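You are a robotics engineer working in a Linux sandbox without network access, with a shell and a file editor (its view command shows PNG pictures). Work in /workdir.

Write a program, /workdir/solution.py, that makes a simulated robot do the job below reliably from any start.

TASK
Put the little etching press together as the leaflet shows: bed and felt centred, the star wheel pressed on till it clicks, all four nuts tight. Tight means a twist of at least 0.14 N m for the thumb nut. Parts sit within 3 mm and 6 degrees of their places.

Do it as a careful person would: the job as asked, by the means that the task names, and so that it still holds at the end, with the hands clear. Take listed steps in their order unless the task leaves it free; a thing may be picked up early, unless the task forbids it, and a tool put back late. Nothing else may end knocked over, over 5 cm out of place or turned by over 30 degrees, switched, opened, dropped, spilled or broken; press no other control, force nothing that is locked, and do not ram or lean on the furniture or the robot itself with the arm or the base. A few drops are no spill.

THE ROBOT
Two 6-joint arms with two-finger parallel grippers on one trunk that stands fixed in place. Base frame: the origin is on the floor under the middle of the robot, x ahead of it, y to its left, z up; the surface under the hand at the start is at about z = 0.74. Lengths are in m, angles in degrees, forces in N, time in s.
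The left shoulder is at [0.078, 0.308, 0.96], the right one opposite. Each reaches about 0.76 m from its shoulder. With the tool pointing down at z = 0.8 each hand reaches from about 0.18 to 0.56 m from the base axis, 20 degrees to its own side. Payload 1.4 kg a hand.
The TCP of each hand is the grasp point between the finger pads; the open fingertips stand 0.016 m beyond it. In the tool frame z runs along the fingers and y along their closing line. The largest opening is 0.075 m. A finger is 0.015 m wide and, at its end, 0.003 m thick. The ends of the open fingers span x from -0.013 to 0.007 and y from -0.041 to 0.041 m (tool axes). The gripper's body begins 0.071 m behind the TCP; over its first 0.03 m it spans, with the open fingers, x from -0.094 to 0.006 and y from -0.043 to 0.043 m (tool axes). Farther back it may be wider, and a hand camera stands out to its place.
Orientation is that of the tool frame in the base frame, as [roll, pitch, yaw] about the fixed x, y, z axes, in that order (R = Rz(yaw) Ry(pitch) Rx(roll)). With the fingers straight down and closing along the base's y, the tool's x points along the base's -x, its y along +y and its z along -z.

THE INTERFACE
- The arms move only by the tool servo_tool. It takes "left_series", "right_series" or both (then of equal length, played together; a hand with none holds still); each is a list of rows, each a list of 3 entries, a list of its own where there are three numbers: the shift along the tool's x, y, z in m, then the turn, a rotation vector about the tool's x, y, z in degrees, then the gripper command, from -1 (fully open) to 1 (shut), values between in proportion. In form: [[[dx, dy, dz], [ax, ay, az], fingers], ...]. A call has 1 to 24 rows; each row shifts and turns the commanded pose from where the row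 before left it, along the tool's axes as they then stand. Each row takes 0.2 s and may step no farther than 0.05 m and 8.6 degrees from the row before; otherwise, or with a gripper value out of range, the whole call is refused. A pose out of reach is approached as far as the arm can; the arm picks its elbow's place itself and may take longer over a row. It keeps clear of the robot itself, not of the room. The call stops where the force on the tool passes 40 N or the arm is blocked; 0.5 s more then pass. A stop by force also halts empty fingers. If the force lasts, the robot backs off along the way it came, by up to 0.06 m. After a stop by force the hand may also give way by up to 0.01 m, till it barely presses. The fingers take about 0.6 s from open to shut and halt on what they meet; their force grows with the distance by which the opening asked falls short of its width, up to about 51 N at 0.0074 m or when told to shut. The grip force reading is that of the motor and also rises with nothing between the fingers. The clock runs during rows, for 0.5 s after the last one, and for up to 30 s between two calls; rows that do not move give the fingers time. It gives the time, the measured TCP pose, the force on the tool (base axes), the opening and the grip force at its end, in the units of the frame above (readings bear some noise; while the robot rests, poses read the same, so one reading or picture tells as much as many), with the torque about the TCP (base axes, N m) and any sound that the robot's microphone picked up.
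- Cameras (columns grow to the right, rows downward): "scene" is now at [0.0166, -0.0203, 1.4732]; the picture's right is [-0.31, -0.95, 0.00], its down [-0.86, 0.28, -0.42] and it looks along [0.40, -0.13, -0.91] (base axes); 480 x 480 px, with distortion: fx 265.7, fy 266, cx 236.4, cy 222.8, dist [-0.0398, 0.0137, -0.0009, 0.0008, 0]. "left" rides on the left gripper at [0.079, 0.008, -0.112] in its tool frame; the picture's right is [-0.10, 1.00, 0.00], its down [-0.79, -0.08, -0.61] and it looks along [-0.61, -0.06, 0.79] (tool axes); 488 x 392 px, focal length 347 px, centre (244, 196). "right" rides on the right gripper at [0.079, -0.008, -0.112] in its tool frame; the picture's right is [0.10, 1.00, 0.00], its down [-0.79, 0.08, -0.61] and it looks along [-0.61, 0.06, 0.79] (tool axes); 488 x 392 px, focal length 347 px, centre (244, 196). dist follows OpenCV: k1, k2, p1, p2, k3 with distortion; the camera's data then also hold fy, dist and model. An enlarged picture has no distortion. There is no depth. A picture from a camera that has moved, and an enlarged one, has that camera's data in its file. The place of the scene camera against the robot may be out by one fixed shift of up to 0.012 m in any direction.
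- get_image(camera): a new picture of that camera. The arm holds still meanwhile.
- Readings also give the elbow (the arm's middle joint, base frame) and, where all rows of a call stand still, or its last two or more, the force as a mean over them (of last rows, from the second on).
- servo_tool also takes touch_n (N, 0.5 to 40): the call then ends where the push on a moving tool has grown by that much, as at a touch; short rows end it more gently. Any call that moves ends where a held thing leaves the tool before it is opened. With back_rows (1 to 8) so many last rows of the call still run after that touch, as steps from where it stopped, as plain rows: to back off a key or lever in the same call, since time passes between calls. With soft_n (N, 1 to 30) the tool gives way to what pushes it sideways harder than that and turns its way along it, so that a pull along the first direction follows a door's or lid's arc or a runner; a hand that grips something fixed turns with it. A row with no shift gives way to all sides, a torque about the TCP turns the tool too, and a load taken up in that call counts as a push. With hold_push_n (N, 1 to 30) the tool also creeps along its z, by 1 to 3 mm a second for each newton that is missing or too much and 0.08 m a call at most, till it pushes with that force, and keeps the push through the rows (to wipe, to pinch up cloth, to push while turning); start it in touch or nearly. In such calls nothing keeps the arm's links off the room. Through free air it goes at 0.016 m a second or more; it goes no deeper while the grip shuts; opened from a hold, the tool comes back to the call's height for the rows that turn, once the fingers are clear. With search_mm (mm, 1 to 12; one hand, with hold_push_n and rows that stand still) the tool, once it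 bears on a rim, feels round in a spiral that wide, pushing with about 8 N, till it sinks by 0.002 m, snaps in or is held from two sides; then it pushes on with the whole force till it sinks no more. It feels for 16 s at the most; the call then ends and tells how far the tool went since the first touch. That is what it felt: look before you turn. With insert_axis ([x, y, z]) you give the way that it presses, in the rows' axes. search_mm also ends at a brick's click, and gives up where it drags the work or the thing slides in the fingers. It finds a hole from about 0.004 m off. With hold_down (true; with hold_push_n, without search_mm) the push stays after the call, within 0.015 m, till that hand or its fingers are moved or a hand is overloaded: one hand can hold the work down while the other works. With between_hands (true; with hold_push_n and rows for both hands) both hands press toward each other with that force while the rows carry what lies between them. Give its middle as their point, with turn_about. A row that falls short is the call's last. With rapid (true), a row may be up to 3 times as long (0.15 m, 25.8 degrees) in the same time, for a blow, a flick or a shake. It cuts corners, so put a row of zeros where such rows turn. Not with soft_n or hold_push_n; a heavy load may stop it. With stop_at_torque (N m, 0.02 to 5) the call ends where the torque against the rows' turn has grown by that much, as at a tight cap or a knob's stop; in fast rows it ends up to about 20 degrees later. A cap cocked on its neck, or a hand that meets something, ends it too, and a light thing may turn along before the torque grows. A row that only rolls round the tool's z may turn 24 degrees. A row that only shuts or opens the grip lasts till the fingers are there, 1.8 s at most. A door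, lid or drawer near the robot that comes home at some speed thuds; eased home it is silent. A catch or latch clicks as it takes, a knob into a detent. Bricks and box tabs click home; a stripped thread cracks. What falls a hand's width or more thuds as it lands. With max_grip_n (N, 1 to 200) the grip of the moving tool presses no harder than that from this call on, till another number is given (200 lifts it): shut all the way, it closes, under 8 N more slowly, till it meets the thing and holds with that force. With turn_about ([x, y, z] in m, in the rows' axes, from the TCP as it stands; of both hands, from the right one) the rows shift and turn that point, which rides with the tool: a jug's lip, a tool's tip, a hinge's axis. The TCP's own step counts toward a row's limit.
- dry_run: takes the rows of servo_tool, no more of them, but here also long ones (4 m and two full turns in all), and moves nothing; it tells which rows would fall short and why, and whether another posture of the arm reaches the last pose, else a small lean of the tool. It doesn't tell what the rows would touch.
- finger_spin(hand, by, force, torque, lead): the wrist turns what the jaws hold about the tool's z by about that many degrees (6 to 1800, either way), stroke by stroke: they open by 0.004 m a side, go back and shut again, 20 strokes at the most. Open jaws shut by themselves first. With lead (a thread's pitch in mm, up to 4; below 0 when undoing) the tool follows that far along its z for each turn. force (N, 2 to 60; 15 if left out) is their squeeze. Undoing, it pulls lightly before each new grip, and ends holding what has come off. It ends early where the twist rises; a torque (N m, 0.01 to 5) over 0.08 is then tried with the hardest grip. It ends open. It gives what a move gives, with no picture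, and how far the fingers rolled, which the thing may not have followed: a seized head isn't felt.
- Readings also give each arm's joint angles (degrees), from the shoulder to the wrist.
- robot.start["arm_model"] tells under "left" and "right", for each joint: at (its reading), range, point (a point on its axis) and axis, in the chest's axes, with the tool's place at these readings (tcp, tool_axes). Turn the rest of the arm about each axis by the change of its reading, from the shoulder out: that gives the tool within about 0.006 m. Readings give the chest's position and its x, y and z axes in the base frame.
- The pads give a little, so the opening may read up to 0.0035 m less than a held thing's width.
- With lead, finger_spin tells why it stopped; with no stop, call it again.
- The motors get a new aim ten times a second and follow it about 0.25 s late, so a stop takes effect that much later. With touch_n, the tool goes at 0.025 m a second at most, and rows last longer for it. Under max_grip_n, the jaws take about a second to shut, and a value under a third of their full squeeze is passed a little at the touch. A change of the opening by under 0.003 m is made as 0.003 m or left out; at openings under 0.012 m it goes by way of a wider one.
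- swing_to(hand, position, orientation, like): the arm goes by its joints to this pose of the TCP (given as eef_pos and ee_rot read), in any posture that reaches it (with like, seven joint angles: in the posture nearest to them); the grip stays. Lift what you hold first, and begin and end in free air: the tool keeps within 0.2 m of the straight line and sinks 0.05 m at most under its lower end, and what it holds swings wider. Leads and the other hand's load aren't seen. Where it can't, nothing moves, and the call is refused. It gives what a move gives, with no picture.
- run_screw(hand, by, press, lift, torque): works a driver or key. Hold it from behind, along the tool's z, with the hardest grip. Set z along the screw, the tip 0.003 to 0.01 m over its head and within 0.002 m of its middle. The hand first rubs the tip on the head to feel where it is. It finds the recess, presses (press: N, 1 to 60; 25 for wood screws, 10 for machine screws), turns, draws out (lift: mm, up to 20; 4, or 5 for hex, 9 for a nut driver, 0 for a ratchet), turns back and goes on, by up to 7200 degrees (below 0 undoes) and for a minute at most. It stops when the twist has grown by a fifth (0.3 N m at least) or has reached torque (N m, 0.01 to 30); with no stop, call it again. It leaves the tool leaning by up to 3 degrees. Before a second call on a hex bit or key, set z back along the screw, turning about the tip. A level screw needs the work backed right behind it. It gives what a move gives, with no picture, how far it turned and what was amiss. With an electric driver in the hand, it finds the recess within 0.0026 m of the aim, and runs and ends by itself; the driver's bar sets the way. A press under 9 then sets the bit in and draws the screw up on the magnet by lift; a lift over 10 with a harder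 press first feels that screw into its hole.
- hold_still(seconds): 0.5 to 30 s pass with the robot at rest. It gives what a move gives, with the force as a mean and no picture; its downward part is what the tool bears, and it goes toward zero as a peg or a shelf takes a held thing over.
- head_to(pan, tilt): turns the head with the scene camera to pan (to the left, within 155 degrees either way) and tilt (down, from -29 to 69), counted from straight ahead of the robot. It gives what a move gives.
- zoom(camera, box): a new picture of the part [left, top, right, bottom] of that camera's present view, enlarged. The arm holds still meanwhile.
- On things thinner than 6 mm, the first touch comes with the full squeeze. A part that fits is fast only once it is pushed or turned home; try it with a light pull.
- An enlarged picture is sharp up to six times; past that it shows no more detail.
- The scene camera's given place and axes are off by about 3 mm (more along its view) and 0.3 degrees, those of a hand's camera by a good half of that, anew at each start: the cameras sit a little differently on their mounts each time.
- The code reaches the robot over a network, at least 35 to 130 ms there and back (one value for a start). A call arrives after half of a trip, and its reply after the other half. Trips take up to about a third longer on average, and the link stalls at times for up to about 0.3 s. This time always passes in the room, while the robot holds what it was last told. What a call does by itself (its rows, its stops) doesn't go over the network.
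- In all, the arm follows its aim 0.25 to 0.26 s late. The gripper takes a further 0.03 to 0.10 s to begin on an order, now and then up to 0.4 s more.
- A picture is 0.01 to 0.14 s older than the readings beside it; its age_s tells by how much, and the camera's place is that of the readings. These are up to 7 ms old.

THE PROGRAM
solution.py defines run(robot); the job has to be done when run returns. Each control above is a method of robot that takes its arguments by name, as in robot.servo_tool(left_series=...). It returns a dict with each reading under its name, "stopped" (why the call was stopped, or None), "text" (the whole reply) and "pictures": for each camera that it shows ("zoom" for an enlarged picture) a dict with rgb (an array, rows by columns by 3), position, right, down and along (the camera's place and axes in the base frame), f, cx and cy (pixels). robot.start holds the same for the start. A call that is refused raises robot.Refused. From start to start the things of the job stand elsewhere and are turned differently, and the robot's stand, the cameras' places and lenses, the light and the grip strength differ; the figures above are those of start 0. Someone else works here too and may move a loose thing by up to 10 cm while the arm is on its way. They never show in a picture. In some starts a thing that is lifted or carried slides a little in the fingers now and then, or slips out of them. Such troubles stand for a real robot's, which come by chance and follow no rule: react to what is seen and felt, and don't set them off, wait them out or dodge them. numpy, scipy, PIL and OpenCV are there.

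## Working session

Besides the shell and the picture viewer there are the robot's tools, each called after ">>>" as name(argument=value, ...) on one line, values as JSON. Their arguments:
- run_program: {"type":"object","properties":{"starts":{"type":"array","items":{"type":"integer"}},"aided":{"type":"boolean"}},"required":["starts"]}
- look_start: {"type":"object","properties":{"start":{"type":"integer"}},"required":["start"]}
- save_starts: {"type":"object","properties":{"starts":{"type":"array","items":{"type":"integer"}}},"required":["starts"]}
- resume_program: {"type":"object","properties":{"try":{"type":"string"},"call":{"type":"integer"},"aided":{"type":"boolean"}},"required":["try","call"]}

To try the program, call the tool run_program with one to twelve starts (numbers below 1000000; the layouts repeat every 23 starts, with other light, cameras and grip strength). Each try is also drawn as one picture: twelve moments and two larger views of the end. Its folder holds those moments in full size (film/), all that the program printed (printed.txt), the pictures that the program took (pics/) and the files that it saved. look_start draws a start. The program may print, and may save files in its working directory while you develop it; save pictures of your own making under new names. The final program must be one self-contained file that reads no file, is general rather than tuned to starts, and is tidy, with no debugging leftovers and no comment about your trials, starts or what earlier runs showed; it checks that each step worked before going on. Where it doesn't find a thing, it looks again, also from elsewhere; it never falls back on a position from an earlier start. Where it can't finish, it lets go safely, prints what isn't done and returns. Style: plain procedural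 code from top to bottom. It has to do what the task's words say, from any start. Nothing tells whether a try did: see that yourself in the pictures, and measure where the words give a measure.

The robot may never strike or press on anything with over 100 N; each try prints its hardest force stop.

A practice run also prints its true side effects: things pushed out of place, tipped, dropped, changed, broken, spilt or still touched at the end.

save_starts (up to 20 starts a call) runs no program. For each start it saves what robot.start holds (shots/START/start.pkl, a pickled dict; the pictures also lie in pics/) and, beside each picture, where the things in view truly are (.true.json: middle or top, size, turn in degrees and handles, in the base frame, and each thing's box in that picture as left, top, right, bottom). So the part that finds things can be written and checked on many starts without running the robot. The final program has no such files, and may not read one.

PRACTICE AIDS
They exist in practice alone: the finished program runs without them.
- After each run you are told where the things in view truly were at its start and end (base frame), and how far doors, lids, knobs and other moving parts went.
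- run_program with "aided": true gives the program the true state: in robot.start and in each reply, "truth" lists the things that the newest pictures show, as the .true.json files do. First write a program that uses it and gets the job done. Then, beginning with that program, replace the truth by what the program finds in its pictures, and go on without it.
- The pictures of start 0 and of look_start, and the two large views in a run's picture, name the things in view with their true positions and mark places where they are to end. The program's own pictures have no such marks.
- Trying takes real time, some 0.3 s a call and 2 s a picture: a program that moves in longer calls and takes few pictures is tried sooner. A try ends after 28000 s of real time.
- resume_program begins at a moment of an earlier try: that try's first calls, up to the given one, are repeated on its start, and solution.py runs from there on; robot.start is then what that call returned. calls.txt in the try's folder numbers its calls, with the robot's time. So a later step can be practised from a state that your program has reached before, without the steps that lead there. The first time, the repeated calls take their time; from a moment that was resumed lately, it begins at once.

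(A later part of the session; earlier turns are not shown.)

```bash
cd /workdir && cat src/55_find.py
```

```text
# ---------------------------------------------------------------- finding things

# Colours as the logarithms of red over green and of blue over green, with the table's colour as the anchor.
TINTS = dict(green=[(-0.14, -0.14), (-0.14, -0.25)], wood=[(0.15, -0.25), (0.22, -0.33)],
             blue=[(-0.25, 0.3), (-0.15, 0.2)], red=[(1.1, -0.15), (0.85, -0.1)], brown=[(0.47, -0.22)],
             brass=[(0.26, -0.62), (0.4, -0.9), (0.05, -0.55)], grey=[(0, 0.03), (0.03, -0.04)])
TINT_NAMES = list(TINTS) + ['white', 'black']
LOOKS = dict(base='blue', cheek='blue brass', bed='brown', bridge='red', felt='white', guide='white grey',
             drive='grey white', top='black grey', wheel='black grey white red', block='brass', nut='brass')

# The ways that a part may lie: a turn about x, then about y.
RESTS = dict(base=[(0, 0)], cheek=[(0, 0), (90, 0), (0, 90), (180, 0)], bed=[(0, 0), (90, 0)], felt=[(0, 0)],
             wheel=[(0, 0)], drive=[(0, 0)], top=[(0, 0), (90, 0)], guide=[(0, 0)], bridge=[(0, 0), (90, 0)],
             block=[(0, 0), (180, 0), (90, 0), (0, 90)], nut=[(0, 0), (180, 0), (90, 15)])


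def rests(kind):
    return [turn(X, a) @ turn(Y, b) for a, b in RESTS[kind]]


def tints(view):
    """The name (as an index) of each pixel's colour."""
    light = np.log(view.smooth + 4)
    colour = np.stack([light[..., 0] - light[..., 1], light[..., 2] - light[..., 1], light.mean(2)], -1)
    greenish = (colour[..., 0] < -0.07) & (colour[..., 1] < -0.04)
    if greenish.mean() > 0.03:
        colour -= np.median(colour[greenish], axis=0) - [-0.14, -0.14, 0]
    else:
        colour[..., 2] -= np.median(colour[..., 2])
    index = np.argmin([np.min([(colour[..., 0] - a) ** 2 + (colour[..., 1] - b) ** 2 for a, b in samples], axis=0)
                       for samples in TINTS.values()], axis=0)
    name = TINT_NAMES.index
    index[(index == name('grey')) & (colour[..., 2] > 0.2)] = name('white')
    index[(index == name('grey')) & (colour[..., 2] < -0.5)] = name('black')
    index[(index == name('wood')) & (view.smooth[..., 1] > 228)] = name('brass')
    return index


def tinted(view, names):
    if not hasattr(view, 'tints'):
        view.tints = tints(view)
    return np.isin(view.tints, [TINT_NAMES.index(name) for name in names.split()]).astype(np.uint8)


def on_plane(view, uv, height):
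    """The points at a height that pixels show."""
    C = where(view.camera)
    rays = np.c_[(np.atleast_2d(uv) - view.centre) / view.f, np.ones(len(np.atleast_2d(uv)))] @ C[:3, :3].T
    return spot(C) + rays * (height - C[2, 3]) / np.minimum(rays[:, 2:], -0.05)


def ground(points):
    """The height of the table or board under each point."""
    height = np.full(points.shape[:-1], TABLE)
    for board in world.boards:
        local = apply(inverse(where(board)), points)
        height[(np.abs(local[..., :2]) < board.shape.high[:2]).all(-1)] = TABLE + BOARD
    return height


def inside_table(points):
    """How far points are inside the table's rim."""
    return -(points[..., :2] @ world.table[:, :2].T + world.table[:, 2]).max(-1)


def grounded(shape, T):
    """The pose T let down (or lifted) until the shape touches the table or a board."""
    points = apply(T, shape.probes)
    return shift(-(points[..., 2] - ground(points)).min(-1)[..., None] * Z) @ T


def silhouette(solids, T, view, low=(0, 0), size=None, scale=1.0):
    """The mask of convex solids at T in a view, or in a scaled cut of it."""
    mask = np.zeros((view.size if size is None else size)[::-1], np.uint8)
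    M = inverse(where(view.camera)) @ T
    for corners in solids:
        uv = ((pixels(view, apply(M, corners)) - low) * scale - 0.5).clip(-4000, 8000)
        cv2.fillConvexPoly(mask, cv2.convexHull((uv * 8).astype(np.int32)), 1, shift=3)
    return mask


def blobs(mask, least):
    """The boxes (corner, size) and areas of the mask's patches of at least so many pixels."""
    count, labels, stats, _ = cv2.connectedComponentsWithStats(mask)
    return [(stats[i, :2], stats[i, 2:4], labels == i) for i in range(1, count) if stats[i, 4] >= least]


def guesses(kind, view, mask, corner, size):
    """Ratings and poses in which a part's outline matches the mask within a box: a few for each way to lie."""
    shape = SHAPES[kind]
    middle = (shape.low + shape.high) / 2
    ways = rests(kind) + [turn(X, a) for a in (25, 50) if kind == 'nut']
    yaws = turn(Z, np.arange(0, 360, 10))
    poses = np.concatenate([yaws @ way for way in ways]) @ shift(-middle)
    for _ in range(2):
        centres = spot(poses, middle)
        places = on_plane(view, np.tile(corner + size / 2, (len(poses), 1)), np.maximum(centres[:, 2:], TABLE))
        poses = grounded(shape, shift(places - centres) @ poses)
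    uv = pixels(view, apply(inverse(where(view.camera)) @ poses, shape.corners))
    half = np.abs(uv - corner - size / 2).max() + 6
    scale = min(1.0, 36 / half)
    low, span = corner + size / 2 - half, np.full(2, int(2 * half * scale))
    pad = np.ceil(np.maximum(size - 0.7 * np.ptp(uv, axis=1).min(0), 12) * scale / 2).astype(int)
    cut = cv2.warpAffine(cv2.blur(mask.astype(np.float32), (int(1 / scale) | 1,) * 2),
                         np.c_[np.eye(2) * scale, pad - (low - 0.5) * scale - 0.5], tuple((span + 2 * pad).tolist()))
    chosen = []
    for group in poses.reshape(len(ways), -1, 4, 4):
        rated = []
        for T in group:
            inside = silhouette(shape.solids, T, view, low, span, scale).astype(np.float32)
            band = cv2.dilate(inside, np.ones((5, 5))) - inside
            match = cv2.matchTemplate(cut, inside / (inside.sum() + 1) - 0.8 * band / (band.sum() + 1), cv2.TM_CCORR)
            _, rating, _, at = cv2.minMaxLoc(match)
            there = on_plane(view, corner + size / 2 + (at - pad) / scale, spot(T, middle)[2])[0]
            rated.append((rating, shift(there - spot(T, middle)) @ T))
        kept = []
        for rating, T in sorted(rated, key=lambda pair: -pair[0])[:16]:
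            if len(kept) < 3 and not any(alike(kind, T, B, 6, 14) for _, B in kept):
                kept.append((rating, grounded(shape, T)))
        chosen += kept
    chosen.sort(key=lambda pair: -pair[0])
    return [pair for pair in chosen if pair[0] > max(0.3, chosen[0][0] - 0.2)]


def twins(kind, A, B):
    """The poses that look the same as A; round parts are spun to come as near as they can to B."""
    if kind in ('guide', 'top', 'drive', 'nut'):
        flips = np.array([A] if kind in ('drive', 'nut') else [A, A @ turn(Z, 180)])
        spins = flips[:, None] @ (turn(Z, np.arange(0, 360, 30)) if kind == 'nut' else turn(Y, np.arange(0, 360, 2)))
        fits = (spins[..., :3, :3] * B[:3, :3]).sum((-1, -2))
        return spins[np.arange(len(flips)), fits.argmax(1)]
    turns = turn(Z, [0, 90, 180, 270] if kind == 'wheel' else [0, 180])
    if kind in ('bed', 'felt', 'bridge'):
        turns = np.concatenate([turns, turns @ turn(X, 180)])
    return A @ turns


def nearest_twin(kind, A, B):
    options = twins(kind, A, B)
    return options[(options[:, :3, :3] * B[:3, :3]).sum((1, 2)).argmax()]


def alike(kind, A, B, mm, degrees):
    miss = between(nearest_twin(kind, A, B), B)
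    return norm(miss[:3]) < mm and norm(miss[3:]) < degrees


def colour_share(part, T, view):
    """How much of the visible outline of a part at T has the part's colours."""
    uv = pixels(view, apply(inverse(where(view.camera)) @ T, part.shape.corners))
    low, high = uv.min(0).clip(0, view.size - 1).astype(int), uv.max(0).clip(1, view.size).astype(int)
    size = np.maximum(high - low, 1)
    inside = silhouette(part.shape.solids, T, view, low, size)
    for shape, B, _ in screens(part, view)[len(world.boards):]:
        if not in_sight(apply(T, part.shape.probes), spot(where(view.camera)), [(shape, B, 1.0)]).all():
            inside &= 1 - silhouette(shape.solids, B, view, low, size)
    mask = tinted(view, LOOKS[part.kind])[low[1]:low[1] + size[1], low[0]:low[0] + size[0]]
    return (mask & inside).sum() / (inside.sum() + 1)


def lying(kind, T):
    """The nearest pose in which a part lies flat, and how many degrees that is away."""
    if kind in ('guide', 'top', 'drive') and abs(T[2, 1]) < 0.7:
        ups = [T[:3, :3].T @ unit(Z - T[:3, 1] * T[2, 1])]
    else:
        ups = [A[:3, :3].T @ Z for rest in rests(kind) for A in twins(kind, rest, T)]
    tilt = min((swing(T[:3, :3] @ up, Z) for up in ups), key=norm)
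    return grounded(SHAPES[kind], nudge(T, np.r_[0, 0, 0, tilt])), norm(tilt)


def identify(part, view, poses):
    """The best fit of a part from these poses; it lies flat unless a tilt fits clearly better."""
    best = Record(quality=0.0)
    things = screens(part, view)
    raised_by = SLEEPER / 2 * (part.kind in ('bed', 'felt', 'bridge'))
    for flat in (True, False):
        for T in [T for T in poses if not flat or lying(part.kind, T)[1] < 1][:8 if part.shape.radius < 45 else 3]:
            depth = np.r_[unit(spot(T) - spot(where(view.camera))), 0, 0, 0]
            H = depth @ sway(view.camera, spot(T))
            sigmas = six((2, 1 + raised_by), (0.5, 5)) if flat else six((2, 3), (12, 6))
            cov = np.outer(depth, depth) * (H @ world.cov @ H) + np.diag(sigmas ** 2)
            found = fit(part.shape, shift(raised_by * Z) @ T, cov, view, things, 2)
            if found.score and found.score > best.quality:
                share = min(1, colour_share(part, found.T, view) / 0.8)
                found.quality, found.flat = (found.score - 0.04 * (not flat)) * np.sqrt(share), flat
                best = max(best, found, key=lambda f: f.quality)
        if best.quality > 0.76:
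            break
    return best


def register(part, view, found):
    """Take a part to lie where it was found."""
    eye, T = spot(where(view.camera)), found.T
    raised_by = SLEEPER / 2 * (part.kind in ('bed', 'felt', 'bridge'))
    for _ in range(2):
        resting = lying(part.kind, T)[0] if found.flat else grounded(part.shape, T)
        way = spot(T) - eye
        T = shift(way * (resting[2, 3] + raised_by - T[2, 3]) / way[2]) @ T
    restart(part, T, six(2, 1.5))
    part.found = True
    again = try_fit(part, view)
    restart(part, T, six((30, 0.3 + raised_by if found.flat else 3), 10))
    if again.score:
        learn(part, view, again)
    if found.flat:
        assume(part, lying(part.kind, part.T)[0], six(1e3, (0.05 if part is world.base else 0.3, 1e3)))


def unexplained(view, names):
    """The pixels of these colours that no known thing accounts for."""
    mask = tinted(view, names)
    known = [(part.shape.solids, where(part)) for part in world.parts if part.found]
    for solids, T in known + [([thing.footprint], np.eye(4)) for thing in world.fixtures]:
        if (apply(inverse(where(view.camera)) @ T, np.concatenate(solids))[:, 2] > 10).all():
            mask &= 1 - cv2.dilate(silhouette(solids, T, view), np.ones((3, 3), np.uint8))
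    return mask


def leads(view, kinds):
    """For each patch of the colours of these kinds and each kind, the guesses; the most promising come first."""
    mask = unexplained(view, LOOKS[kinds[0]])
    result = []
    for corner, size, patch in blobs(opened(cv2.morphologyEx(mask, cv2.MORPH_CLOSE, np.ones((3, 3))), 3), 60):
        place = on_plane(view, corner + size / 2, TABLE + 10)[0]
        per_mm = view.f / norm(place - spot(where(view.camera)))
        for kind in kinds:
            extent = np.sort(SHAPES[kind].high - SHAPES[kind].low) * per_mm
            big_enough = patch.sum() > (0.08 if kind == 'wheel' else 0.2) * extent[1:].prod()
            if big_enough and size.max() < extent[2] * 3 + 60 * per_mm and inside_table(place) > -12:
                result.append((kind, guesses(kind, view, mask, corner, size)))
    return sorted((lead for lead in result if lead[1]), key=lambda lead: -lead[1][0][0])


def search(view, parts, least=0.58):
    """Find as many as possible of these parts in a view."""
    for colours in dict.fromkeys(LOOKS.values()):
        wanted = [part for part in parts if not part.found and LOOKS[part.kind] == colours]
        while wanted:
            examples, finds = {part.kind: part for part in wanted}, []
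            for kind, rated in leads(view, list(examples)):
                if len(examples) > 1 or sum(found.quality > 0.7 for _, found in finds) < len(wanted):
                    finds.append((kind, identify(examples[kind], view, [T for _, T in rated])))
            for kind, found in sorted(finds, key=lambda pair: -pair[1].quality):
                free = [part for part in wanted if part.kind == kind and not part.found]
                if free and found.quality > least and not any(
                        part.found and norm(spot(where(part)) - spot(found.T)) < 14 for part in wanted):
                    register(free[0], view, found)
                    free[0].quality = found.quality
            wanted = [part for part in wanted if not part.found] if any(part.found for part in wanted) else []


def mosaic(tiles, f=1200):
    """One view made of enlarged views from the same place, matched in brightness."""
    spans = np.array([[-tile.centre * f / tile.f, (tile.size - tile.centre) * f / tile.f] for tile in tiles])
    low = np.floor(spans[:, 0].min(0))
    rgb = np.zeros((*np.ceil(spans[:, 1].max(0) - low).astype(int)[::-1], 3), np.uint8)
    for tile, (a, b) in zip(tiles, spans - low):
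        i, j = np.ceil(a + 2).astype(int), np.floor(b - 2).astype(int)
        M = np.c_[np.eye(2) * f / tile.f, a - i + 0.5 * f / tile.f - 0.5]
        new = cv2.warpAffine(tile.rgb, M, tuple((j - i).tolist()), flags=cv2.INTER_CUBIC).astype(np.float32)
        old = rgb[i[1]:j[1], i[0]:j[0]]
        shared = (old.min(2) > 20) & (old.max(2) < 240) & (new.max(2) < 240)
        gain = np.median(old[shared] / np.maximum(new[shared], 1)) if shared.sum() > 200 else 1
        old[:] = (new * gain).clip(0, 255)
    return make_view(tiles[0].camera, rgb, f, -low)


def panorama(points):
    """A sharp view from the head of all the area that the points span."""
    camera = world.scene
    uv = plain_pixels(camera, points).clip(0, camera.size - 1)
    cells = np.unique(((uv - uv.min(0)) // 88).astype(int), axis=0) * 88 + uv.min(0)
    cells = cells[np.argsort(norm(cells + 44 - uv.mean(0)))]
    return mosaic([zoom(camera, corner - 4, corner + 92) for corner in cells])


def hull_on_plane(view, patch, height):
    contours = cv2.findContours(patch.astype(np.uint8), cv2.RETR_EXTERNAL, cv2.CHAIN_APPROX_SIMPLE)[0]
    corners = cv2.approxPolyDP(cv2.convexHull(np.concatenate(contours)), 1.5, True)[:, 0] + 0.5
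    return on_plane(view, corners, height)


def opened(mask, size):
    return cv2.morphologyEx(mask, cv2.MORPH_OPEN, np.ones((size, size), np.uint8))


def map_table(view):
    """Find the table's rim and the boards on it."""
    top = sum(patch for _, _, patch in blobs(opened(tinted(view, 'green'), 7), 30000))
    world.rim = hull_on_plane(view, top, TABLE)
    world.table = ConvexHull(world.rim[:, :2]).equations
    world.boards = []
    for _, _, patch in blobs(opened(tinted(view, 'wood'), 7), 20000):
        centre, sides, yaw = cv2.minAreaRect(hull_on_plane(view, patch, TABLE + BOARD)[:, :2].astype(np.float32))
        if inside_table(np.array(centre)) > min(sides) / 2 > 40:
            T, tries = shift([*centre, TABLE]) @ turn(Z, yaw), []
            for a, b in np.round(np.array(sides) / 10) * 5 + list(itertools.product((0, -5, 5), repeat=2)):
                shape = make_shape([box(-a, a, -b, b, 0, BOARD)], 4)
                found = fit(shape, T, np.diag(six((4, 1), (0.05, 1)) ** 2), view, screens(None, view))
                tries.append((found.score, Record(shape=shape, T=found.T if found.score > 0.35 else T, on=None)))
            board = max(tries, key=lambda pair: pair[0])[1]
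            board.T = shift([*spot(board.T)[:2], TABLE]) @ turn(Z, np.arctan2(board.T[1, 0], board.T[0, 0]) / RAD)
            world.boards.append(board)


def map_clutter(view, names, least):
    """Take all large things of these colours that stand on the table, and are no parts, as obstacles."""
    mask = unexplained(view, names) & cv2.erode(silhouette([world.rim], np.eye(4), view), np.ones((21, 21)))
    for shape, T, _ in screens(None, view)[-8:]:
        mask &= 1 - cv2.dilate(silhouette(shape.solids, T, view), np.ones((41, 41)))
    for board in world.boards:
        mask &= 1 - silhouette(board.shape.solids, where(board), view)
    for _, _, patch in blobs(opened(cv2.morphologyEx(mask, cv2.MORPH_CLOSE, np.ones((5, 5))), 11), 4000):
        rim = hull_on_plane(view, patch, TABLE)
        area = cv2.contourArea(rim[:, :2].astype(np.float32))
        if area > least and inside_table(rim).max() > 80:
            shape = make_shape([prism(rim[:, :2], TABLE, TABLE + min(0.004 * area, 280))], 50)
            world.fixtures.append(Record(shape=shape, T=np.eye(4), on=None, found=True, footprint=rim))
```

```bash
cd /workdir && cat src/60_motion.py src/65_survey.py
```

```text
# ---------------------------------------------------------------- room to move

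TRUNK = make_shape([box(-80, 70, -420, 420, 700, 900), rod([0, 0, 900], [0, 0, 1500], 55)]
                   + [rod([60, 300 * s, 860], [60, 300 * s, 1010], 72) for s in SIGNS], 50)


def other(arm):
    return world.arms[arm is world.arms[0]]


def carried(arm):
    """The part in a hand, with all that is mounted on it."""
    return [part for part in world.parts if arm.load and arm.load in (part, part.on)]


def obstacles(arm, without=()):
    """The shapes and poses of all that an arm has to keep clear of, but for the table."""
    bodies = [part for part in world.parts if part.found and part not in carried(arm)] + world.boards + world.fixtures
    things = [(body.shape, where(body)) for body in bodies if body not in without]
    second = other(arm)
    things += [(gripper_shape(round(second.opening)), second.tool)] + limbs(second, true_joints(second))
    return things + [(TRUNK, np.eye(4))]


def apart(shape, poses, second, T, most):
    """How far a shape at each of the poses is from a second shape at T, up to most."""
    result = np.full(len(poses), float(most))
    M = inverse(T) @ poses
    centres = spot(M, (shape.low + shape.high) / 2)
    outside = np.maximum(second.low - centres, centres - second.high).clip(0)
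    near = np.flatnonzero(norm(outside) < norm(shape.high - shape.low) / 2 + most)
    for batch in np.array_split(near, len(near) // 200 + 1) if len(near) else ():
        result[batch] = np.minimum(gap(second, apply(M[batch], shape.corners), most).min(1),
                                   gap(shape, apply(inverse(M[batch]), second.probes), most).min(1))
    return result


def clearance(shape, poses, things, most=15):
    """How far a shape at each of the poses is from the table and from the things, up to most."""
    result = np.minimum(apply(poses, shape.corners)[..., 2].min(1) - TABLE, most)
    for second, T in things:
        alive = np.flatnonzero(result > -3)
        result[alive] = np.minimum(result[alive], apart(shape, poses[alive], second, T, most))
    return result


def leeway(arm, tools):
    """How many degrees the joints keep from their ends at these poses of the tool."""
    u = solve(arm, tools)
    read = u - arm.error[0]
    bend = np.minimum(u, read)[..., 2] - STRAIGHT
    return np.minimum(np.minimum(read - LOWEST, HIGHEST - read).min(-1), (bend - 10) / 2)


def room_along(arm, joints, most=25):
    """The clearance of the gripper, of what it holds and of the wrist at each of the joint angles."""
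    tools, things = forward(arm, joints), obstacles(arm)
    room = clearance(gripper_shape(round(max(arm.opening, opening_of(arm.fingers)))), tools, things, most)
    if arm.load:
        room = np.minimum(room, clearance(arm.load.shape, tools @ arm.load.T, things, most))
    for shape, poses in limbs(arm, joints)[1:]:
        room = np.minimum(room, clearance(shape, poses, things[-5:-1], most))
    return room


def joint_line(arm, a, b):
    """Joint angles from a to b in steps that each fit a row."""
    travel = norm(np.diff(spot(forward(arm, np.linspace(a, b, 7))), axis=0)).max() * 6
    count = int(max(travel / 22, np.abs(b - a)[[0, 4, 5]].sum() / 7.5, np.abs(b - a).max() / 7.5)) + 1
    return np.linspace(a, b, count + 1)[1:]


def raised(arm, tool, height):
    """Joint angles for about this pose but higher up, leaning outward and drawn in as far as that needs."""
    out = unit((spot(tool) - SHOULDER * [1, arm.side, 1]) * [1, 1, 0])
    options = np.array([nudge(tool, np.r_[height * Z - back * out, np.cross(out, Z) * lean])
                        for back, lean in sorted(itertools.product((0, 15, 30, 60, 90), (0, 6, 12, 20, 30)), key=sum)])
    good = np.flatnonzero(leeway(arm, options) > 3)
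    return solve(arm, options[good[0]]) if len(good) else None


def route(arm, goal):
    """Joint angles along a free way from where the arm is to a pose of the tool."""
    start, end = true_joints(arm), solve(arm, goal)
    wanted = min(22.0, max(6.0, 0.4 * norm(spot(goal) - spot(arm.tool))))
    at_ends = room_along(arm, np.array([start, end])) - 0.5

    def shortfall(vias):
        stops = [start] + [via for via in vias if via is not None] + [end]
        joints = np.concatenate([joint_line(arm, a, b) for a, b in zip(stops, stops[1:])])
        tips = spot(forward(arm, joints))
        needed = np.minimum(wanted, np.minimum(at_ends[0] + 0.3 * norm(tips - spot(arm.tool)),
                                               at_ends[1] + 0.3 * norm(tips - spot(goal))))
        room = room_along(arm, joints)
        return (needed - room).max() + 100 * (room.min() < min(1, at_ends.min())), joints

    top = max(spot(arm.tool)[2], spot(goal)[2])
    plans = [[]] + [[raised(arm, T, up + level * (top - spot(T)[2])) for T in (arm.tool, goal)]
                    for up, level in ((30, 0), (30, 1), (70, 1), (120, 1), (170, 1))]
    dice = np.random.default_rng(0)
    for _ in range(30):
        ups = [raised(arm, T, dice.uniform(20, 170)) for T in (arm.tool, goal)]
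        middle = (start + end) / 2 + dice.normal(size=6) * [12, 12, 12, 12, 12, 20] - [0, 20, 0, 0, 0, 0]
        plans.append([ups[0], middle.clip(LOWEST + 8, HIGHEST - 8), ups[1]])
    best = (np.inf, None)
    for vias in plans:
        best = min(best, shortfall(vias), key=lambda tried: tried[0])
        if best[0] <= 0:
            break
    if best[0] > 10:
        raise Trouble(f'no free way for the {arm.name} arm')
    return best[1]


# ---------------------------------------------------------------- moving

def opening_of(fingers):
    return (1 - fingers) / 2 * WIDEST


def note_reply(reply):
    for arm in world.arms:
        note_joints(arm, solve(arm, tool_reading(reply, arm)))
        arm.opening = reply[arm.name + '_opening'] * 1000
        arm.force = np.array(reply.get(arm.name + '_mean force', reply[arm.name + '_force']))
    return reply


def row_between(A, B, fingers):
    step = between(np.eye(4), inverse(A) @ B)
    return [(step[:3] / 1000).tolist(), step[3:].tolist(), float(fingers)]


def servo(aims, **options):
    """Send arms (aims holds pairs of an arm and poses, as the robot reads them) on; say if they were stopped."""
    for first in range(0, len(aims[0][1]), 24):
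        paths = [(arm, [arm.aim] + list(poses[first:first + 24])) for arm, poses in aims]
        series = {arm.name + '_series': [row_between(A, B, arm.fingers) for A, B in zip(path, path[1:])]
                  for arm, path in paths}
        reply = world.robot.servo_tool(**series, **options)
        stopped = reply['stopped'] or ('fell short' if 'short' in reply['text'] else None)
        for arm, path in paths:
            if not stopped and len(path) > 5:
                for u in solve(arm, np.array(path[1:-3])) + arm.read - solve(arm, arm.aim):
                    note_joints(arm, u)
            arm.aim = tool_reading(reply, arm) if stopped or 'hold_push_n' in options else path[-1]
        world.reply = note_reply(reply)
        if stopped:
            return stopped
    return None


def aims_for(arm, joints):
    """The poses to send so that the joints truly come to these angles."""
    play = np.clip(arm.play + (joints[-1] - joints[max(0, len(joints) - 4)]) / PLAY, -1, 1) if len(joints) > 1 else \
        np.clip(arm.play + (joints[-1] - true_joints(arm)) / PLAY, -1, 1)
    return forward(arm, joints - joint_error(arm, joints, play))


def in_rows(arm, poses):
    """The poses with as many in between as the size of a row calls for."""
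    result = [arm.aim]
    for T in poses:
        A, step = result[-1], between(result[-1], T)
        count = int(max(norm(step[:3]) / 45, norm(step[3:]) / 8.4)) + 1
        result += list(nudge(A, step * np.arange(1, count + 1)[:, None] / count))
    return result[1:]


def travel(arm, goal):
    """Bring the tool to a pose by a free way."""
    for _ in range(3):
        poses = in_rows(arm, aims_for(arm, route(arm, goal)))
        stopped = servo([(arm, poses + poses[-1:])])
        if not stopped:
            arm.aim = nudge(arm.aim, 0.3 * between(arm.aim, forward(arm, arm.read)))
            return
    raise Trouble(f'the {arm.name} arm was held up: {stopped}')


def line_of(arm, goal, step):
    """The poses to send for a straight move to goal; they keep the present lead of the aim over the arm."""
    way = between(arm.tool, goal)
    count = int(max(norm(way[:3]) / step, norm(way[3:]) / min(step, 6))) + 1
    joints = solve(arm, nudge(arm.tool, way * np.arange(1, count + 1)[:, None] / count))
    return in_rows(arm, nudge(aims_for(arm, joints), between(forward(arm, arm.read), arm.aim)))


def slide(arm, goal, step=10.0, **options):
    """Move the tool straight to a pose, by so many mm a row; say if it was stopped."""
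    poses = line_of(arm, goal, step)
    return servo([(arm, poses + poses[-1:])], **options)


def steer(arm, goal, within=0.6, tries=4):
    """Make small moves until the tool is at a pose, as far as the joint readings can tell."""
    for _ in range(tries):
        miss = between(arm.tool, goal)
        if norm(miss[:3]) < within and norm(miss[3:]) < 2 * within:
            break
        slide(arm, goal)


def set_fingers(arm, opening, **options):
    arm.fingers = float(np.clip(1 - 2 * opening / WIDEST, -1, 1))
    return servo([(arm, [arm.aim])], **options)


def pointing(heading, pitch=0.0):
    """The tool pointing down with its camera behind it, then leaning ahead by pitch and turned to a heading."""
    return turn(Z, heading) @ turn(Y, 180 - np.asarray(pitch))


def park(arm):
    """Take an arm out of the way, to its own side."""
    goal = shift([200, 500 * arm.side, 1010]) @ pointing(40 * arm.side, 10)
    if norm(spot(arm.tool) - spot(goal)) > 30:
        travel(arm, goal)


# ---------------------------------------------------------------- getting to know the place

def parts_of(kind):
    return [part for part in world.parts if part.kind == kind]


def overview():
    """A sharp view from the head of all that the arms can reach."""
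    return panorama(np.array(list(itertools.product(range(230, 811, 29), range(-640, 621, 30), (740, 860))), float))


def survey():
    """Find the table, the parts and whatever else stands about."""
    for kind in LOOKS:
        for _ in SEATS.get(kind, [None]):
            world.parts.append(add_body(np.eye(4), six(1, 1), kind=kind, shape=SHAPES[kind], found=False,
                                        seated=False, number=None))
    world.base, world.red = world.parts[0], np.zeros((2, 2))
    for arm in world.arms:
        park(arm)
    view = overview()
    map_table(view)
    search(view, world.parts[:3])
    map_clutter(view, 'white grey black', 25000)
    search(view, world.parts)
    map_clutter(view, 'blue red brown brass grey white black', 5000)
    note_red_mark(view)


def note_red_mark(view):
    """Count the red and all visible pixels at the two places where the base's mark may be."""
    T, C = where(world.base), where(view.camera)
    for count, side in zip(world.red, (-1, 1)):
        points = apply(T, np.array([[x, side * 51, z] for x in range(-24, 25, 3) for z in (5, 6.5, 8)]))
        facing = side * T[:3, 1] @ unit(spot(C) - points[0])
        uv = pixels(view, apply(inverse(C), points)).astype(int)
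        seen = in_sight(points, spot(C), screens(world.base, view)) & ((uv >= 0) & (uv < view.size)).all(1)
        count += max(facing - 0.1, 0) * np.array([tinted(view, 'red brown')[uv[seen, 1], uv[seen, 0]].sum(), seen.sum()])


def settle_red_side():
    """Turn the base's frame so that its red mark is on the side of -y; say whether that is certain."""
    votes = 3 * world.red[:, 0] - world.red[:, 1]
    if votes[1] > votes[0]:
        world.base.T, world.red = world.base.T @ turn(Z, 180), world.red[::-1].copy()
    return abs(votes[0] - votes[1]) > 8


def heading_to(arm, point):
    way = point - SHOULDER * [1, arm.side, 1]
    return np.arctan2(way[..., 1], way[..., 0]) / RAD


def vantage(arm, point, distance, aside=0.0, pitch=0.0, room=25):
    """A free pose of the tool whose camera looks at a point, as near as can be to the distance and turn asked."""
    changes = np.array(list(itertools.product((0, 30, 60, 100, 150), range(-60, 61, 15), range(-50, 51, 10))), float)
    changes = changes[np.argsort(norm(changes * [0.4, 0.6, 1]))]
    tools = pointing(heading_to(arm, point) + aside + changes[:, 1], pitch + changes[:, 2])
    cameras = tools @ arm.camera.T
    tools = shift(point - (distance + changes[:, :1]) * cameras[:, :3, 2] - spot(cameras)) @ tools
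    tools = tools[leeway(arm, tools) > 6][:150]
    free = np.flatnonzero(room_along(arm, solve(arm, tools), room + 1) > room) if len(tools) else []
    if not len(free):
        raise Trouble(f'no place for the {arm.name} hand to look from')
    return tools[free[0]]


def calibrate(arm):
    """Learn an arm's errors by looking at the base and at the parts around it from several sides."""
    good = 0
    for distance, aside, pitch in ((330, 0, 0), (260, 45, 15), (260, -45, -10), (300, 20, 25), (300, -20, 10)):
        travel(arm, vantage(arm, spot(where(world.base), 60 * Z), distance, aside, pitch, 30 if good else 60))
        view = world.view = zoom(arm.camera, np.zeros(2), arm.camera.size)
        if sight(world.base, view):
            good += 1
            note_red_mark(view)
            for part in world.parts[1:]:
                if part.found and try_fit(part, view).amount > 60:
                    sight(part, view, 0.62)
        if good == 3:
            return
    raise Trouble(f'the {arm.name} hand does not see the base')


def missing():
    return [part for part in world.parts if not part.found]


def review(view):
    """Check that the loose parts in a view are where they are thought to be, and search it for the lost ones."""
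    for part in world.parts:
        if part.found and part.on is None:
            whole = edge_samples(part.shape, where(part), view, where(view.camera), []).weights.sum()
            if whole > 30 and not sight(part, view) and part.last.amount > 0.6 * whole and in_view(part, view):
                part.found = False
    search(view, world.parts)


def in_view(part, view):
    uv = pixels(view, apply(inverse(where(view.camera)) @ where(part), part.shape.corners))
    return ((uv > 0) & (uv < view.size)).all() and view.rgb[uv[:, 1].astype(int), uv[:, 0].astype(int)].max(1).all()


def find_missing():
    """Look for lost parts: from the head where they last were, then everywhere, then with the hands."""
    if not missing():
        return
    for arm in world.arms:
        park(arm)
    places = [spot(where(part)) for part in missing() if where(part)[2, 3] > 0]
    if places:
        around = np.array(list(itertools.product(range(-130, 131, 26), range(-130, 131, 26), [TABLE])), float)
        review(panorama(np.concatenate([around + place * [1, 1, 0] for place in places])))
    if missing():
        review(overview())
    places += [spot(where(thing)) for thing in [world.base] + world.boards]
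    for place, aside in itertools.product(places, (30, -30)):
        for arm in sorted(world.arms, key=lambda arm: -arm.side * place[1]):
            if missing() and not arm.load:
                try:
                    travel(arm, vantage(arm, np.r_[place[:2], TABLE], 300, aside, -10, 40))
                except Trouble:
                    continue
                review(zoom(arm.camera, np.zeros(2), arm.camera.size))
                park(arm)
```

```bash
cd /workdir && cat src/70_grasp.py src/72_stance.py
```

```text
# ---------------------------------------------------------------- choosing grasps

# How far out from its seat a part first meets the press, and how far out it may be let go.
ENTRY = dict(cheek=139, guide=12, drive=84, bed=56, felt=46, top=39, block=20, bridge=19, nut=9, wheel=12)
DROPS = dict(drive=(0, 22, 26, 32), top=(0, 3, 6), felt=(0, 2, 4), bed=(0, 2), block=(0, 3, 6), guide=(0, 3, 6), nut=(9,))
ROLLERS = ('guide', 'top', 'drive')
SKEWS = np.array([(0, 0), (8, 0), (-8, 0), (0, 8), (0, -8), (7, 7), (7, -7), (-7, 7), (-7, -7), (16, 0), (-16, 0)])


def sites(kind):
    """Where a part may be pinched, but for its symmetries: the middle, the closing line, the width and a cost."""
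    posts = [([78, 35 * s, z], X, 17, 5) for s in SIGNS for z in (50, 60)]
    if kind == 'base':
        return posts + [([0, 38, z], X, 61.5, z / 30) for z in (60, 80, 100)]
    if kind == 'frame':
        return posts + [([22.75 * s, 38, 110], X, 32.5, 4) for s in SIGNS] + \
            [([22 * s, 38, z], Y, 16, z / 25) for s in SIGNS for z in (100, 112)]
    if kind == 'cheek':
        return [([22.75, 0, z], X, 32.5, 0) for z in (104, 98)] + [([18, 0, z], Y, 16, 2) for z in (100, 60)]
    if kind in ROLLERS:
        return [([0, y, 0], X, 14 if kind == 'guide' else 30, abs(y) / 10) for y in (0, 8, -8)[:2 + (kind == 'drive')]]
    if kind == 'wheel':
        return [([0, 0, z], unit([1, 1, 0]), 22, abs(z - 26) / 3) for z in (28, 26)]
    if kind in ('bed', 'felt'):
        half = SHAPES[kind].high
        return [([x, 0, 0], Y, 2 * half[1], x / 30) for x in (0, 50, 56, 62, 75, 88) if x < half[0] - 7]
    if kind == 'bridge':
        return [([x, 0, z], Y, 16, x / 8 + z / 2) for x in (0, 12) for z in (0, 2)] + [([0, y, 0], Z, 10, 1) for y in (0, 4)]
    if kind == 'block':
        return [([x, 0, z], Y, 23, x / 4 + abs(z - 6) / 6) for x in (0, 4) for z in (9, 5, 0)] + \
            [([0, y, z], X, 20, 2) for y in (0, 9) for z in (10, 5, 0)] + [([0, 0, 0], Z, 28, 1)]
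    return [([0, 0, z], turn(Z, 15)[:3, 0], 23.2, abs(z - 2) / 3) for z in (2, 4)]


@functools.cache
def grasps(kind):
    """The poses of the tool in a part's frame with which it can be held, with their depths, widths and costs."""
    found = []
    for centre, axis, width, cost in sites(kind):
        a = across(axis)[0]
        around = frame(np.array(centre, float), a, axis, np.cross(a, axis)) @ turn(Y, np.arange(0, 360, 10))
        around = np.concatenate([around, around @ turn(Z, 180)])
        around = around[around[:, 2, 2] < 0] if kind in ROLLERS else around
        for depth, shallowness in ((15, 6), (12, 1.2), (8, 0), (2, 0.2)):
            tools = around @ shift([0.4 * (16 - depth) - 1, 0, -depth])
            free = apart(gripper_shape(round(width + 6)), tools, SHAPES.get(kind, SHAPES['base']), np.eye(4), 3) > 1.8
            found += [(tool, depth, width, cost + shallowness) for tool in tools[free]]
    return Record(**dict(zip(('poses', 'depths', 'widths', 'costs'), map(np.array, zip(*found)))))


def symmetries(kind, fine=False):
    """All turns of a part that leave it as it is; with fine, all after which it sits in its seat just as well."""
    if kind in ROLLERS:
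        spins = turn(Y, np.arange(0, 360, 10))
        return spins if kind == 'drive' else np.concatenate([spins, turn(Z, 180) @ spins])
    if kind == 'nut' or kind == 'wheel' and fine:
        return turn(Z, np.arange(0, 360, 15 if fine else 30))
    return twins(kind, np.eye(4), None)


def way_out(kind):
    """The direction in which a part comes off the press, in the base's frame."""
    return -Y if kind == 'wheel' else Z


def reach_cost(arm, tools, moves=()):
    """A cost for tool poses (infinite if they are out of reach) that also have to be reached after the moves."""
    lean = angle_between(tools[..., :3, 2], -Z)
    margin = np.zeros(lean.shape)
    near = lean < 80
    for move in [0 * Z, *moves]:
        if near.any():
            now = leeway(arm, shift(np.broadcast_to(move, lean.shape + (3,))[near]) @ tools[near])
            margin[near] = np.where(margin[near] > 0, np.minimum(margin[near], now), now)
            near = margin > 2
    return np.where(near, 0.03 * (16 - margin).clip(0) ** 2 + (lean / 35) ** 2, np.inf)


def room_cost(tools, widths, things, moves):
    """A cost for how near the open gripper comes to things at these poses and after the moves."""
    cost = np.zeros(len(tools))
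    for width in np.unique(widths.round()):
        some = np.flatnonzero(widths.round() == width)
        shape = gripper_shape(int(min(width + 7, WIDEST)))
        room = clearance(shape, tools[some], things, 7)
        for move in moves:
            free = room > 1
            room[free] = np.minimum(room[free], clearance(shape, shift(move) @ tools[some[free]], things, 7))
        cost[some] = np.where(room > 1, 0.25 * (7 - room) ** 2, np.inf)
    return cost


def ground_cost(tools, widths):
    """A cost for how near the fingertips come to the table or a board."""
    offsets = [spot(tools, [x, 0, 16]) + s * (widths[..., None] / 2 + 5) * tools[..., :3, 1] for x in (-5, 7) for s in SIGNS]
    room = np.min([tips[..., 2] - ground(tips) for tips in offsets], axis=0)
    return np.where(room > 0.8, 0.25 * (7 - room).clip(0) ** 2, np.inf)


def cheapest(costs, count):
    """The indices of so many of the least finite costs."""
    order = np.argsort(costs, axis=None, kind='stable')[:count]
    return order[np.isfinite(costs.flat[order])]


def grasp_set(part):
    mounted = part is world.base and all(cheek.on is part for cheek in parts_of('cheek'))
    return grasps('frame' if mounted else part.kind)


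def picks(arm, part, T, costs, enough=12):
    """The best ways to take a part that lies at T, with these costs for its grasps; skewed ones if need be."""
    options, things, found = grasp_set(part), obstacles(arm, [part]), []
    usable = np.flatnonzero(np.isfinite(costs))
    pivots = shift(options.depths[usable, None] * Z)
    for skews in (SKEWS[:1], SKEWS[1:] if part.kind not in ROLLERS + ('base', 'cheek') else SKEWS[:0]):
        if not len(usable) or not len(skews) or found and min(pick.own for pick in found) < 9:
            break
        square = symmetries(part.kind)[:, None] @ options.poses[usable]
        holds = square @ pivots @ turn(np.c_[skews[:, 0], 0 * skews[:, 0], skews[:, 1]])[:, None, None] @ inverse(pivots)
        skew, _, which = np.indices(holds.shape[:3]).reshape(3, -1)
        holds, square = holds.reshape(-1, 4, 4), np.broadcast_to(square, holds.shape).reshape(-1, 4, 4)
        widths = options.widths[usable[which]] + norm(skews[skew]) / 2
        own = reach_cost(arm, T @ holds, [30 * Z]) + norm(skews[skew]) / 3
        rough = own + costs[usable[which]] + ground_cost(T @ holds, widths)
        count = len(found)
        for batch in np.array_split(cheapest(rough, 1200), 12):
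            room = room_cost(T @ holds[batch], widths[batch], things, [15 * Z, 35 * Z])
            for i, extra in zip(batch, room):
                if extra < np.inf and apart(gripper_shape(round(widths[i] + 6)), shift(np.arange(0, 91, 6)[:, None] * Z)
                                            @ T @ holds[i], part.shape, T, 3).min() > 0.8:
                    found.append(Record(cost=own[i] + costs[usable[which[i]]] + extra, own=own[i] + extra, arm=arm,
                                        index=usable[which[i]], hold=holds[i], square=square[i], span=widths[i],
                                        width=options.widths[usable[which[i]]]))
            if len(found) >= count + enough:
                break
    return sorted(found, key=lambda pick: pick.cost)


def entry_cost(kind, tools, widths, things, out):
    """The costs of the room that the gripper has on its way to these poses at a seat, and the heights to let go at."""
    costs, drops = np.full(len(tools), np.inf), np.zeros(len(tools))
    todo = np.arange(len(tools))
    for drop in DROPS.get(kind, [0]):
        moves = [(ENTRY[kind] + 15 - drop) * share * out for share in (0.3, 0.65, 1)]
        cost = room_cost(shift(drop * out) @ tools[todo], widths[todo], things, moves) + drop / 3
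        better = cost < costs[todo]
        costs[todo[better]], drops[todo[better]] = cost[better], drop
        todo = todo[costs[todo] > drop / 3 + 2]
    return costs, drops


@functools.cache
def ways(kind, number):
    """The poses of the tool in the base's frame that bring a part to a seat, with their grasps and costs."""
    B, options = shift((TABLE + FEET) * Z), grasps(kind)
    order = list(SEATS)
    things = [(SHAPES['base'], B), (make_shape([box(-400, 400, -400, 400, 0, BOARD + 6)], 400), shift(TABLE * Z))]
    things += [(SWEPT_WHEEL if other_kind == 'wheel' else SHAPES[other_kind], B @ seat)
               for other_kind in order[:order.index(kind) + 1] for i, seat in enumerate(SEATS[other_kind])
               if (other_kind, i) != (kind, number)]
    tools = (SEATS[kind][number] @ symmetries(kind, True))[:, None] @ options.poses
    steep = tools[..., 2, 2] < -dict(nut=0.999, wheel=0.4).get(kind, 0.55)
    tools, index = tools[steep], np.nonzero(steep)[1]
    costs = entry_cost(kind, B @ tools, options.widths[index], things, way_out(kind))[0]
    good = np.isfinite(costs)
    return Record(tools=tools[good], index=index[good], costs=costs[good])


def spin_cost(arm, places):
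    """A cost for turning a nut with the tool at these places, which takes the wrist through its shortest reach."""
    heading = heading_to(arm, places)
    return np.max([reach_cost(arm, shift(places) @ pointing(heading, 3) @ turn(Z, roll), [8 * Z]) for roll in (0, 60)], axis=0)


def work_cost(arm, kind, B, tools):
    """A cost for reaching these poses of the tool at a seat, with the base at B."""
    out = (B[..., :3, :3] @ way_out(kind)) * (ENTRY[kind] + 12)
    cost = reach_cost(arm, B @ tools, [out])
    return cost + spin_cost(arm, spot(B @ tools) + 9 * Z) if kind == 'nut' else cost


def seat_costs(arm, kind, number, B):
    """For each grasp, the cost of taking a part to a seat with it."""
    way, costs = ways(kind, number), np.full(len(grasps(kind).costs), np.inf)
    np.minimum.at(costs, way.index, way.costs + work_cost(arm, kind, B, way.tools))
    return costs + grasps(kind).costs + (brace_costs(other(arm), B).min() if kind == 'wheel' else 0)


def seat_plan(arm, part, number, hold, width):
    """The best turn in its seat for a part that is held so, and the height to let go at; or None."""
    B, seats = where(world.base), SEATS[part.kind][number] @ symmetries(part.kind, True)
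    costs = work_cost(arm, part.kind, B, seats @ hold)
    near = cheapest(costs, 40)
    room, drops = entry_cost(part.kind, B @ seats[near] @ hold, np.full(len(near), width), obstacles(arm, [part]),
                             B[:3, :3] @ way_out(part.kind))
    for i in cheapest(costs[near] + room, 1):
        return Record(seat=seats[near[i]], drop=drops[i], cost=costs[near[i]] + room[i])


def direct_picks(part, number, T):
    """The ways to take a part from the pose T straight to a seat, the best first."""
    found = [pick for arm in world.arms for pick in picks(arm, part, T, seat_costs(arm, part.kind, number, where(world.base)))]
    return sorted(found, key=lambda pick: pick.cost)


# With the fingers a little open, the second hand holds the press down by the cheek next to the wheel.
BRACE_OPENING = 22


@functools.cache
def braces():
    """The poses of the tool, in the base's frame, that hold the press down, and how far they lean."""
    leans = np.array([0, 10, 20, 30] * 2)
    return shift([0, -38, 124]) @ turn(X, -leans) @ pointing(np.repeat([0, 180], 4) + 90) @ shift([-1, 0, -16]), leans


def brace_costs(arm, B):
    tools, leans = braces()
    return reach_cost(arm, B[..., None, :, :] @ tools, [40 * Z]) + leans / 15


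# ---------------------------------------------------------------- choosing where the base stands and where to put things down

def stands_safely(poses, margin):
    return inside_table(apply(poses, np.array([[x, y, 0] for x in (98, -98) for y in (46, -46)]))).min(-1) > margin


def base_room(poses, things, wheel):
    """The clearance of the base at these poses, with its wheel if asked, from the things."""
    room = np.full(len(poses), 20.0)
    for shape, T in things:
        room = np.minimum(room, apart(FOOTPRINTS[wheel], poses, shape, T, 20))
    return room


def stances():
    """Poses for the base on the bare table: for each heading and side, the nearest that is safe and two behind it."""
    centre, fixed = spot(where(world.base)), [(body.shape, body.T) for body in world.boards + world.fixtures]
    found = []
    for yaw in range(0, 360, 15):
        for y in np.arange(-180, 181, 20) + centre[1].round(-1):
            row = shift([[x, y, TABLE + FEET] for x in range(260, 620, 6)]) @ turn(Z, yaw)
            found += list(row[stands_safely(row, 7)][:11:5])
    found = np.array(found)
    return found[base_room(found, fixed, False) > 8]


def stance_costs(kind, number, poses):
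    """The cost of bringing a loose part of a kind to a seat, for each of these poses of the base."""
    options, way = grasps(kind), ways(kind, number)
    best = np.full(len(poses), np.inf)
    for arm in world.arms:
        lying_at = [where(part) for part in parts_of(kind) if part.found and not part.seated]
        takes = [reach_cost(arm, (T @ symmetries(kind))[:, None] @ options.poses, [30 * Z]).min(0) for T in lying_at]
        regrasp = dict(cheek=25, wheel=14, drive=14, top=14).get(kind, 8)
        costs = way.costs + (options.costs + np.mean(np.minimum(takes or [np.zeros(len(options.costs))], regrasp), axis=0))[way.index]
        order = cheapest(costs, len(costs))
        some = order[np.unique((way.tools[order, :3, :3] * 3).round().reshape(-1, 9), axis=0, return_index=True)[1]]
        total = (costs[some] + work_cost(arm, kind, poses[:, None], way.tools[some])).min(1)
        best = np.minimum(best, total + (brace_costs(other(arm), poses).min(1) if kind == 'wheel' else 0))
    if list(SEATS).index(kind) >= list(SEATS).index('wheel'):
        best[base_room(poses, [(body.shape, body.T) for body in world.boards + world.fixtures], True) < 6] = np.inf
    return best.clip(max=200) + (45 - inside_table(spot(poses, spot(SEATS[kind][number]))).clip(max=45)) / 20


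def open_seats(kind):
    return [number for number in range(len(SEATS[kind])) if number not in [part.number for part in parts_of(kind) if part.seated]]


def next_step(kind):
    """Plan where the base stands for all that is left; return the seats to fill now, or else the pose to move it to."""
    here = where(world.base)
    poses = np.concatenate([[here], world.stances])
    turned = np.abs(np.angle((poses[:, 0, 0] + 1j * poses[:, 1, 0])[:, None] / (poses[:, 0, 0] + 1j * poses[:, 1, 0]))) / RAD
    moving = 8 + turned / 15 + norm(spot(poses)[:, None] - spot(poses)) / 60
    moving[:, 0] = np.inf
    np.fill_diagonal(moving, 0)
    to_go = np.zeros(len(poses))
    for later in list(SEATS)[list(SEATS).index(kind):][::-1]:
        numbers = open_seats(later)
        for number in numbers:
            if (later, number) not in world.stance_costs:
                world.stance_costs[later, number] = stance_costs(later, number, world.stances)
        costs = np.array([np.r_[stance_costs(later, number, here[None]), world.stance_costs[later, number]] for number in numbers])
        effort = moving * (1 if later == 'cheek' else 1.6)
        totals = np.minimum(costs[:, :, None], costs[:, None]).sum(0) + effort + to_go
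        to_go = (effort + totals.min(1)).min(1)
    first = (effort[0] + totals.min(1)).argmin()
    if first:
        return [], poses[first]
    second = totals[0].argmin()
    now = [number for i in np.argsort(-costs[:, 0]) for number in [numbers[i]] if costs[i, 0] <= costs[i, second]]
    return now, poses[second]


def free_places(part, shunned):
    """Poses in which a part can be put down on open, level ground, clear of the shunned shapes too."""
    things = [(body.shape, where(body)) for body in world.parts + world.fixtures if body is not part and body.found] + shunned
    spots = np.array(list(itertools.product(range(240, 600, 12), range(-620, 621, 12), [TABLE + BOARD + 3])), float)
    reach = np.min([norm((spots - SHOULDER * [1, side, 1])[:, :2]) for side in SIGNS], axis=0)
    spots = spots[(reach > 230) & (reach < 500) & (inside_table(spots) > 40)]
    room = np.min([gap(shape, apply(inverse(T), spots), 90) for shape, T in things], axis=0)
    yaws = turn(Z, np.arange(0, 360, 30) if part.kind != 'nut' else [0])
    ways_to_lie = [(rest, yaws if rest[2, 2] ** 2 > 0.9 else turn(Z, np.arange(0, 360, 30))) for rest in rests(part.kind)]
    turns = np.concatenate([spins @ rest for rest, spins in ways_to_lie[:dict(nut=3, block=4, bridge=2).get(part.kind, 1)]])
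    turns = turns @ shift(-(part.shape.low + part.shape.high) / 2)
    found, spacing = [], np.full(len(spots), np.inf)
    for i in np.argsort(-room.clip(max=70) - inside_table(spots).clip(max=70) / 3):
        if room[i] > 30 and spacing[i] > 40 and len(found) < 40:
            poses = grounded(part.shape, shift(spots[i]) @ turns)
            rim = apply(poses, part.shape.corners * 1.1 + 4 * np.sign(part.shape.corners))
            level = (np.ptp(ground(rim), axis=1) == 0) & (inside_table(rim).min(1) > 15)
            if level.any():
                poses = poses[level]
                found.append(poses[np.min([apart(part.shape, poses, shape, T, 20) for shape, T in things], axis=0) > 16])
                spacing = np.minimum(spacing, norm(spots - spots[i]))
    return np.concatenate(found + [np.zeros((0, 4, 4))])


def lying_costs(arm, kind, places, index):
    """The costs of reaching the grasps with these indices on a part at each of the places."""
    options = grasps(kind)
    tools = places[:, None, None] @ symmetries(kind)[:, None] @ options.poses[index]
    return (reach_cost(arm, tools, [30 * Z]) + ground_cost(tools, options.widths[index])).min(1)


def onward_costs(part, places, B):
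    """The cost of getting a part from each of the places to a seat, with the base at B."""
    best = 40 + angle_between(places[:, :3, 2], Z) / 5 * (part.kind not in ROLLERS)
    for arm in world.arms:
        costs = np.min([seat_costs(arm, part.kind, number, B) for number in open_seats(part.kind)], axis=0)
        index = cheapest(costs, 25)
        if len(index):
            best = np.minimum(best, (costs[index] + lying_costs(arm, part.kind, places, index)).min(1))
    return best


def place_plan(arm, part, hold, width, places, onward):
    """The best of the places to put down a part that is held so (with a cost); or None."""
    poses = (places[:, None] @ symmetries(part.kind)).reshape(-1, 4, 4)
    costs = np.repeat(onward, len(poses) // len(places)) + reach_cost(arm, poses @ hold, [30 * Z])
    near = cheapest(costs + ground_cost(poses @ hold, np.array(width)), 60)
    total = costs[near] + room_cost(poses[near] @ hold, np.full(len(near), width), obstacles(arm, [part]), [30 * Z])
    for i in cheapest(total, 1):
        return Record(T=poses[near[i]], cost=total[i])


def detour_picks(part, places, onward):
    """The ways to take a part to one of the places, the best first."""
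    options, found = grasps(part.kind), []
    for arm in world.arms:
        near = reach_cost(arm, (where(part) @ symmetries(part.kind))[:, None] @ options.poses).min(0)
        index = cheapest(np.minimum(near, 30) + options.costs, 4000 // len(symmetries(part.kind)))
        costs = np.full(len(options.costs), np.inf)
        for some in np.array_split(cheapest(onward + np.arange(len(onward)) % 7 / 7, 150), 10):
            totals = onward[some, None] + lying_costs(arm, part.kind, places[some], index)
            costs[index] = np.minimum(costs[index], totals.min(0, initial=np.inf))
        found += picks(arm, part, where(part), costs + options.costs)
    return sorted(found, key=lambda pick: pick.cost)
```

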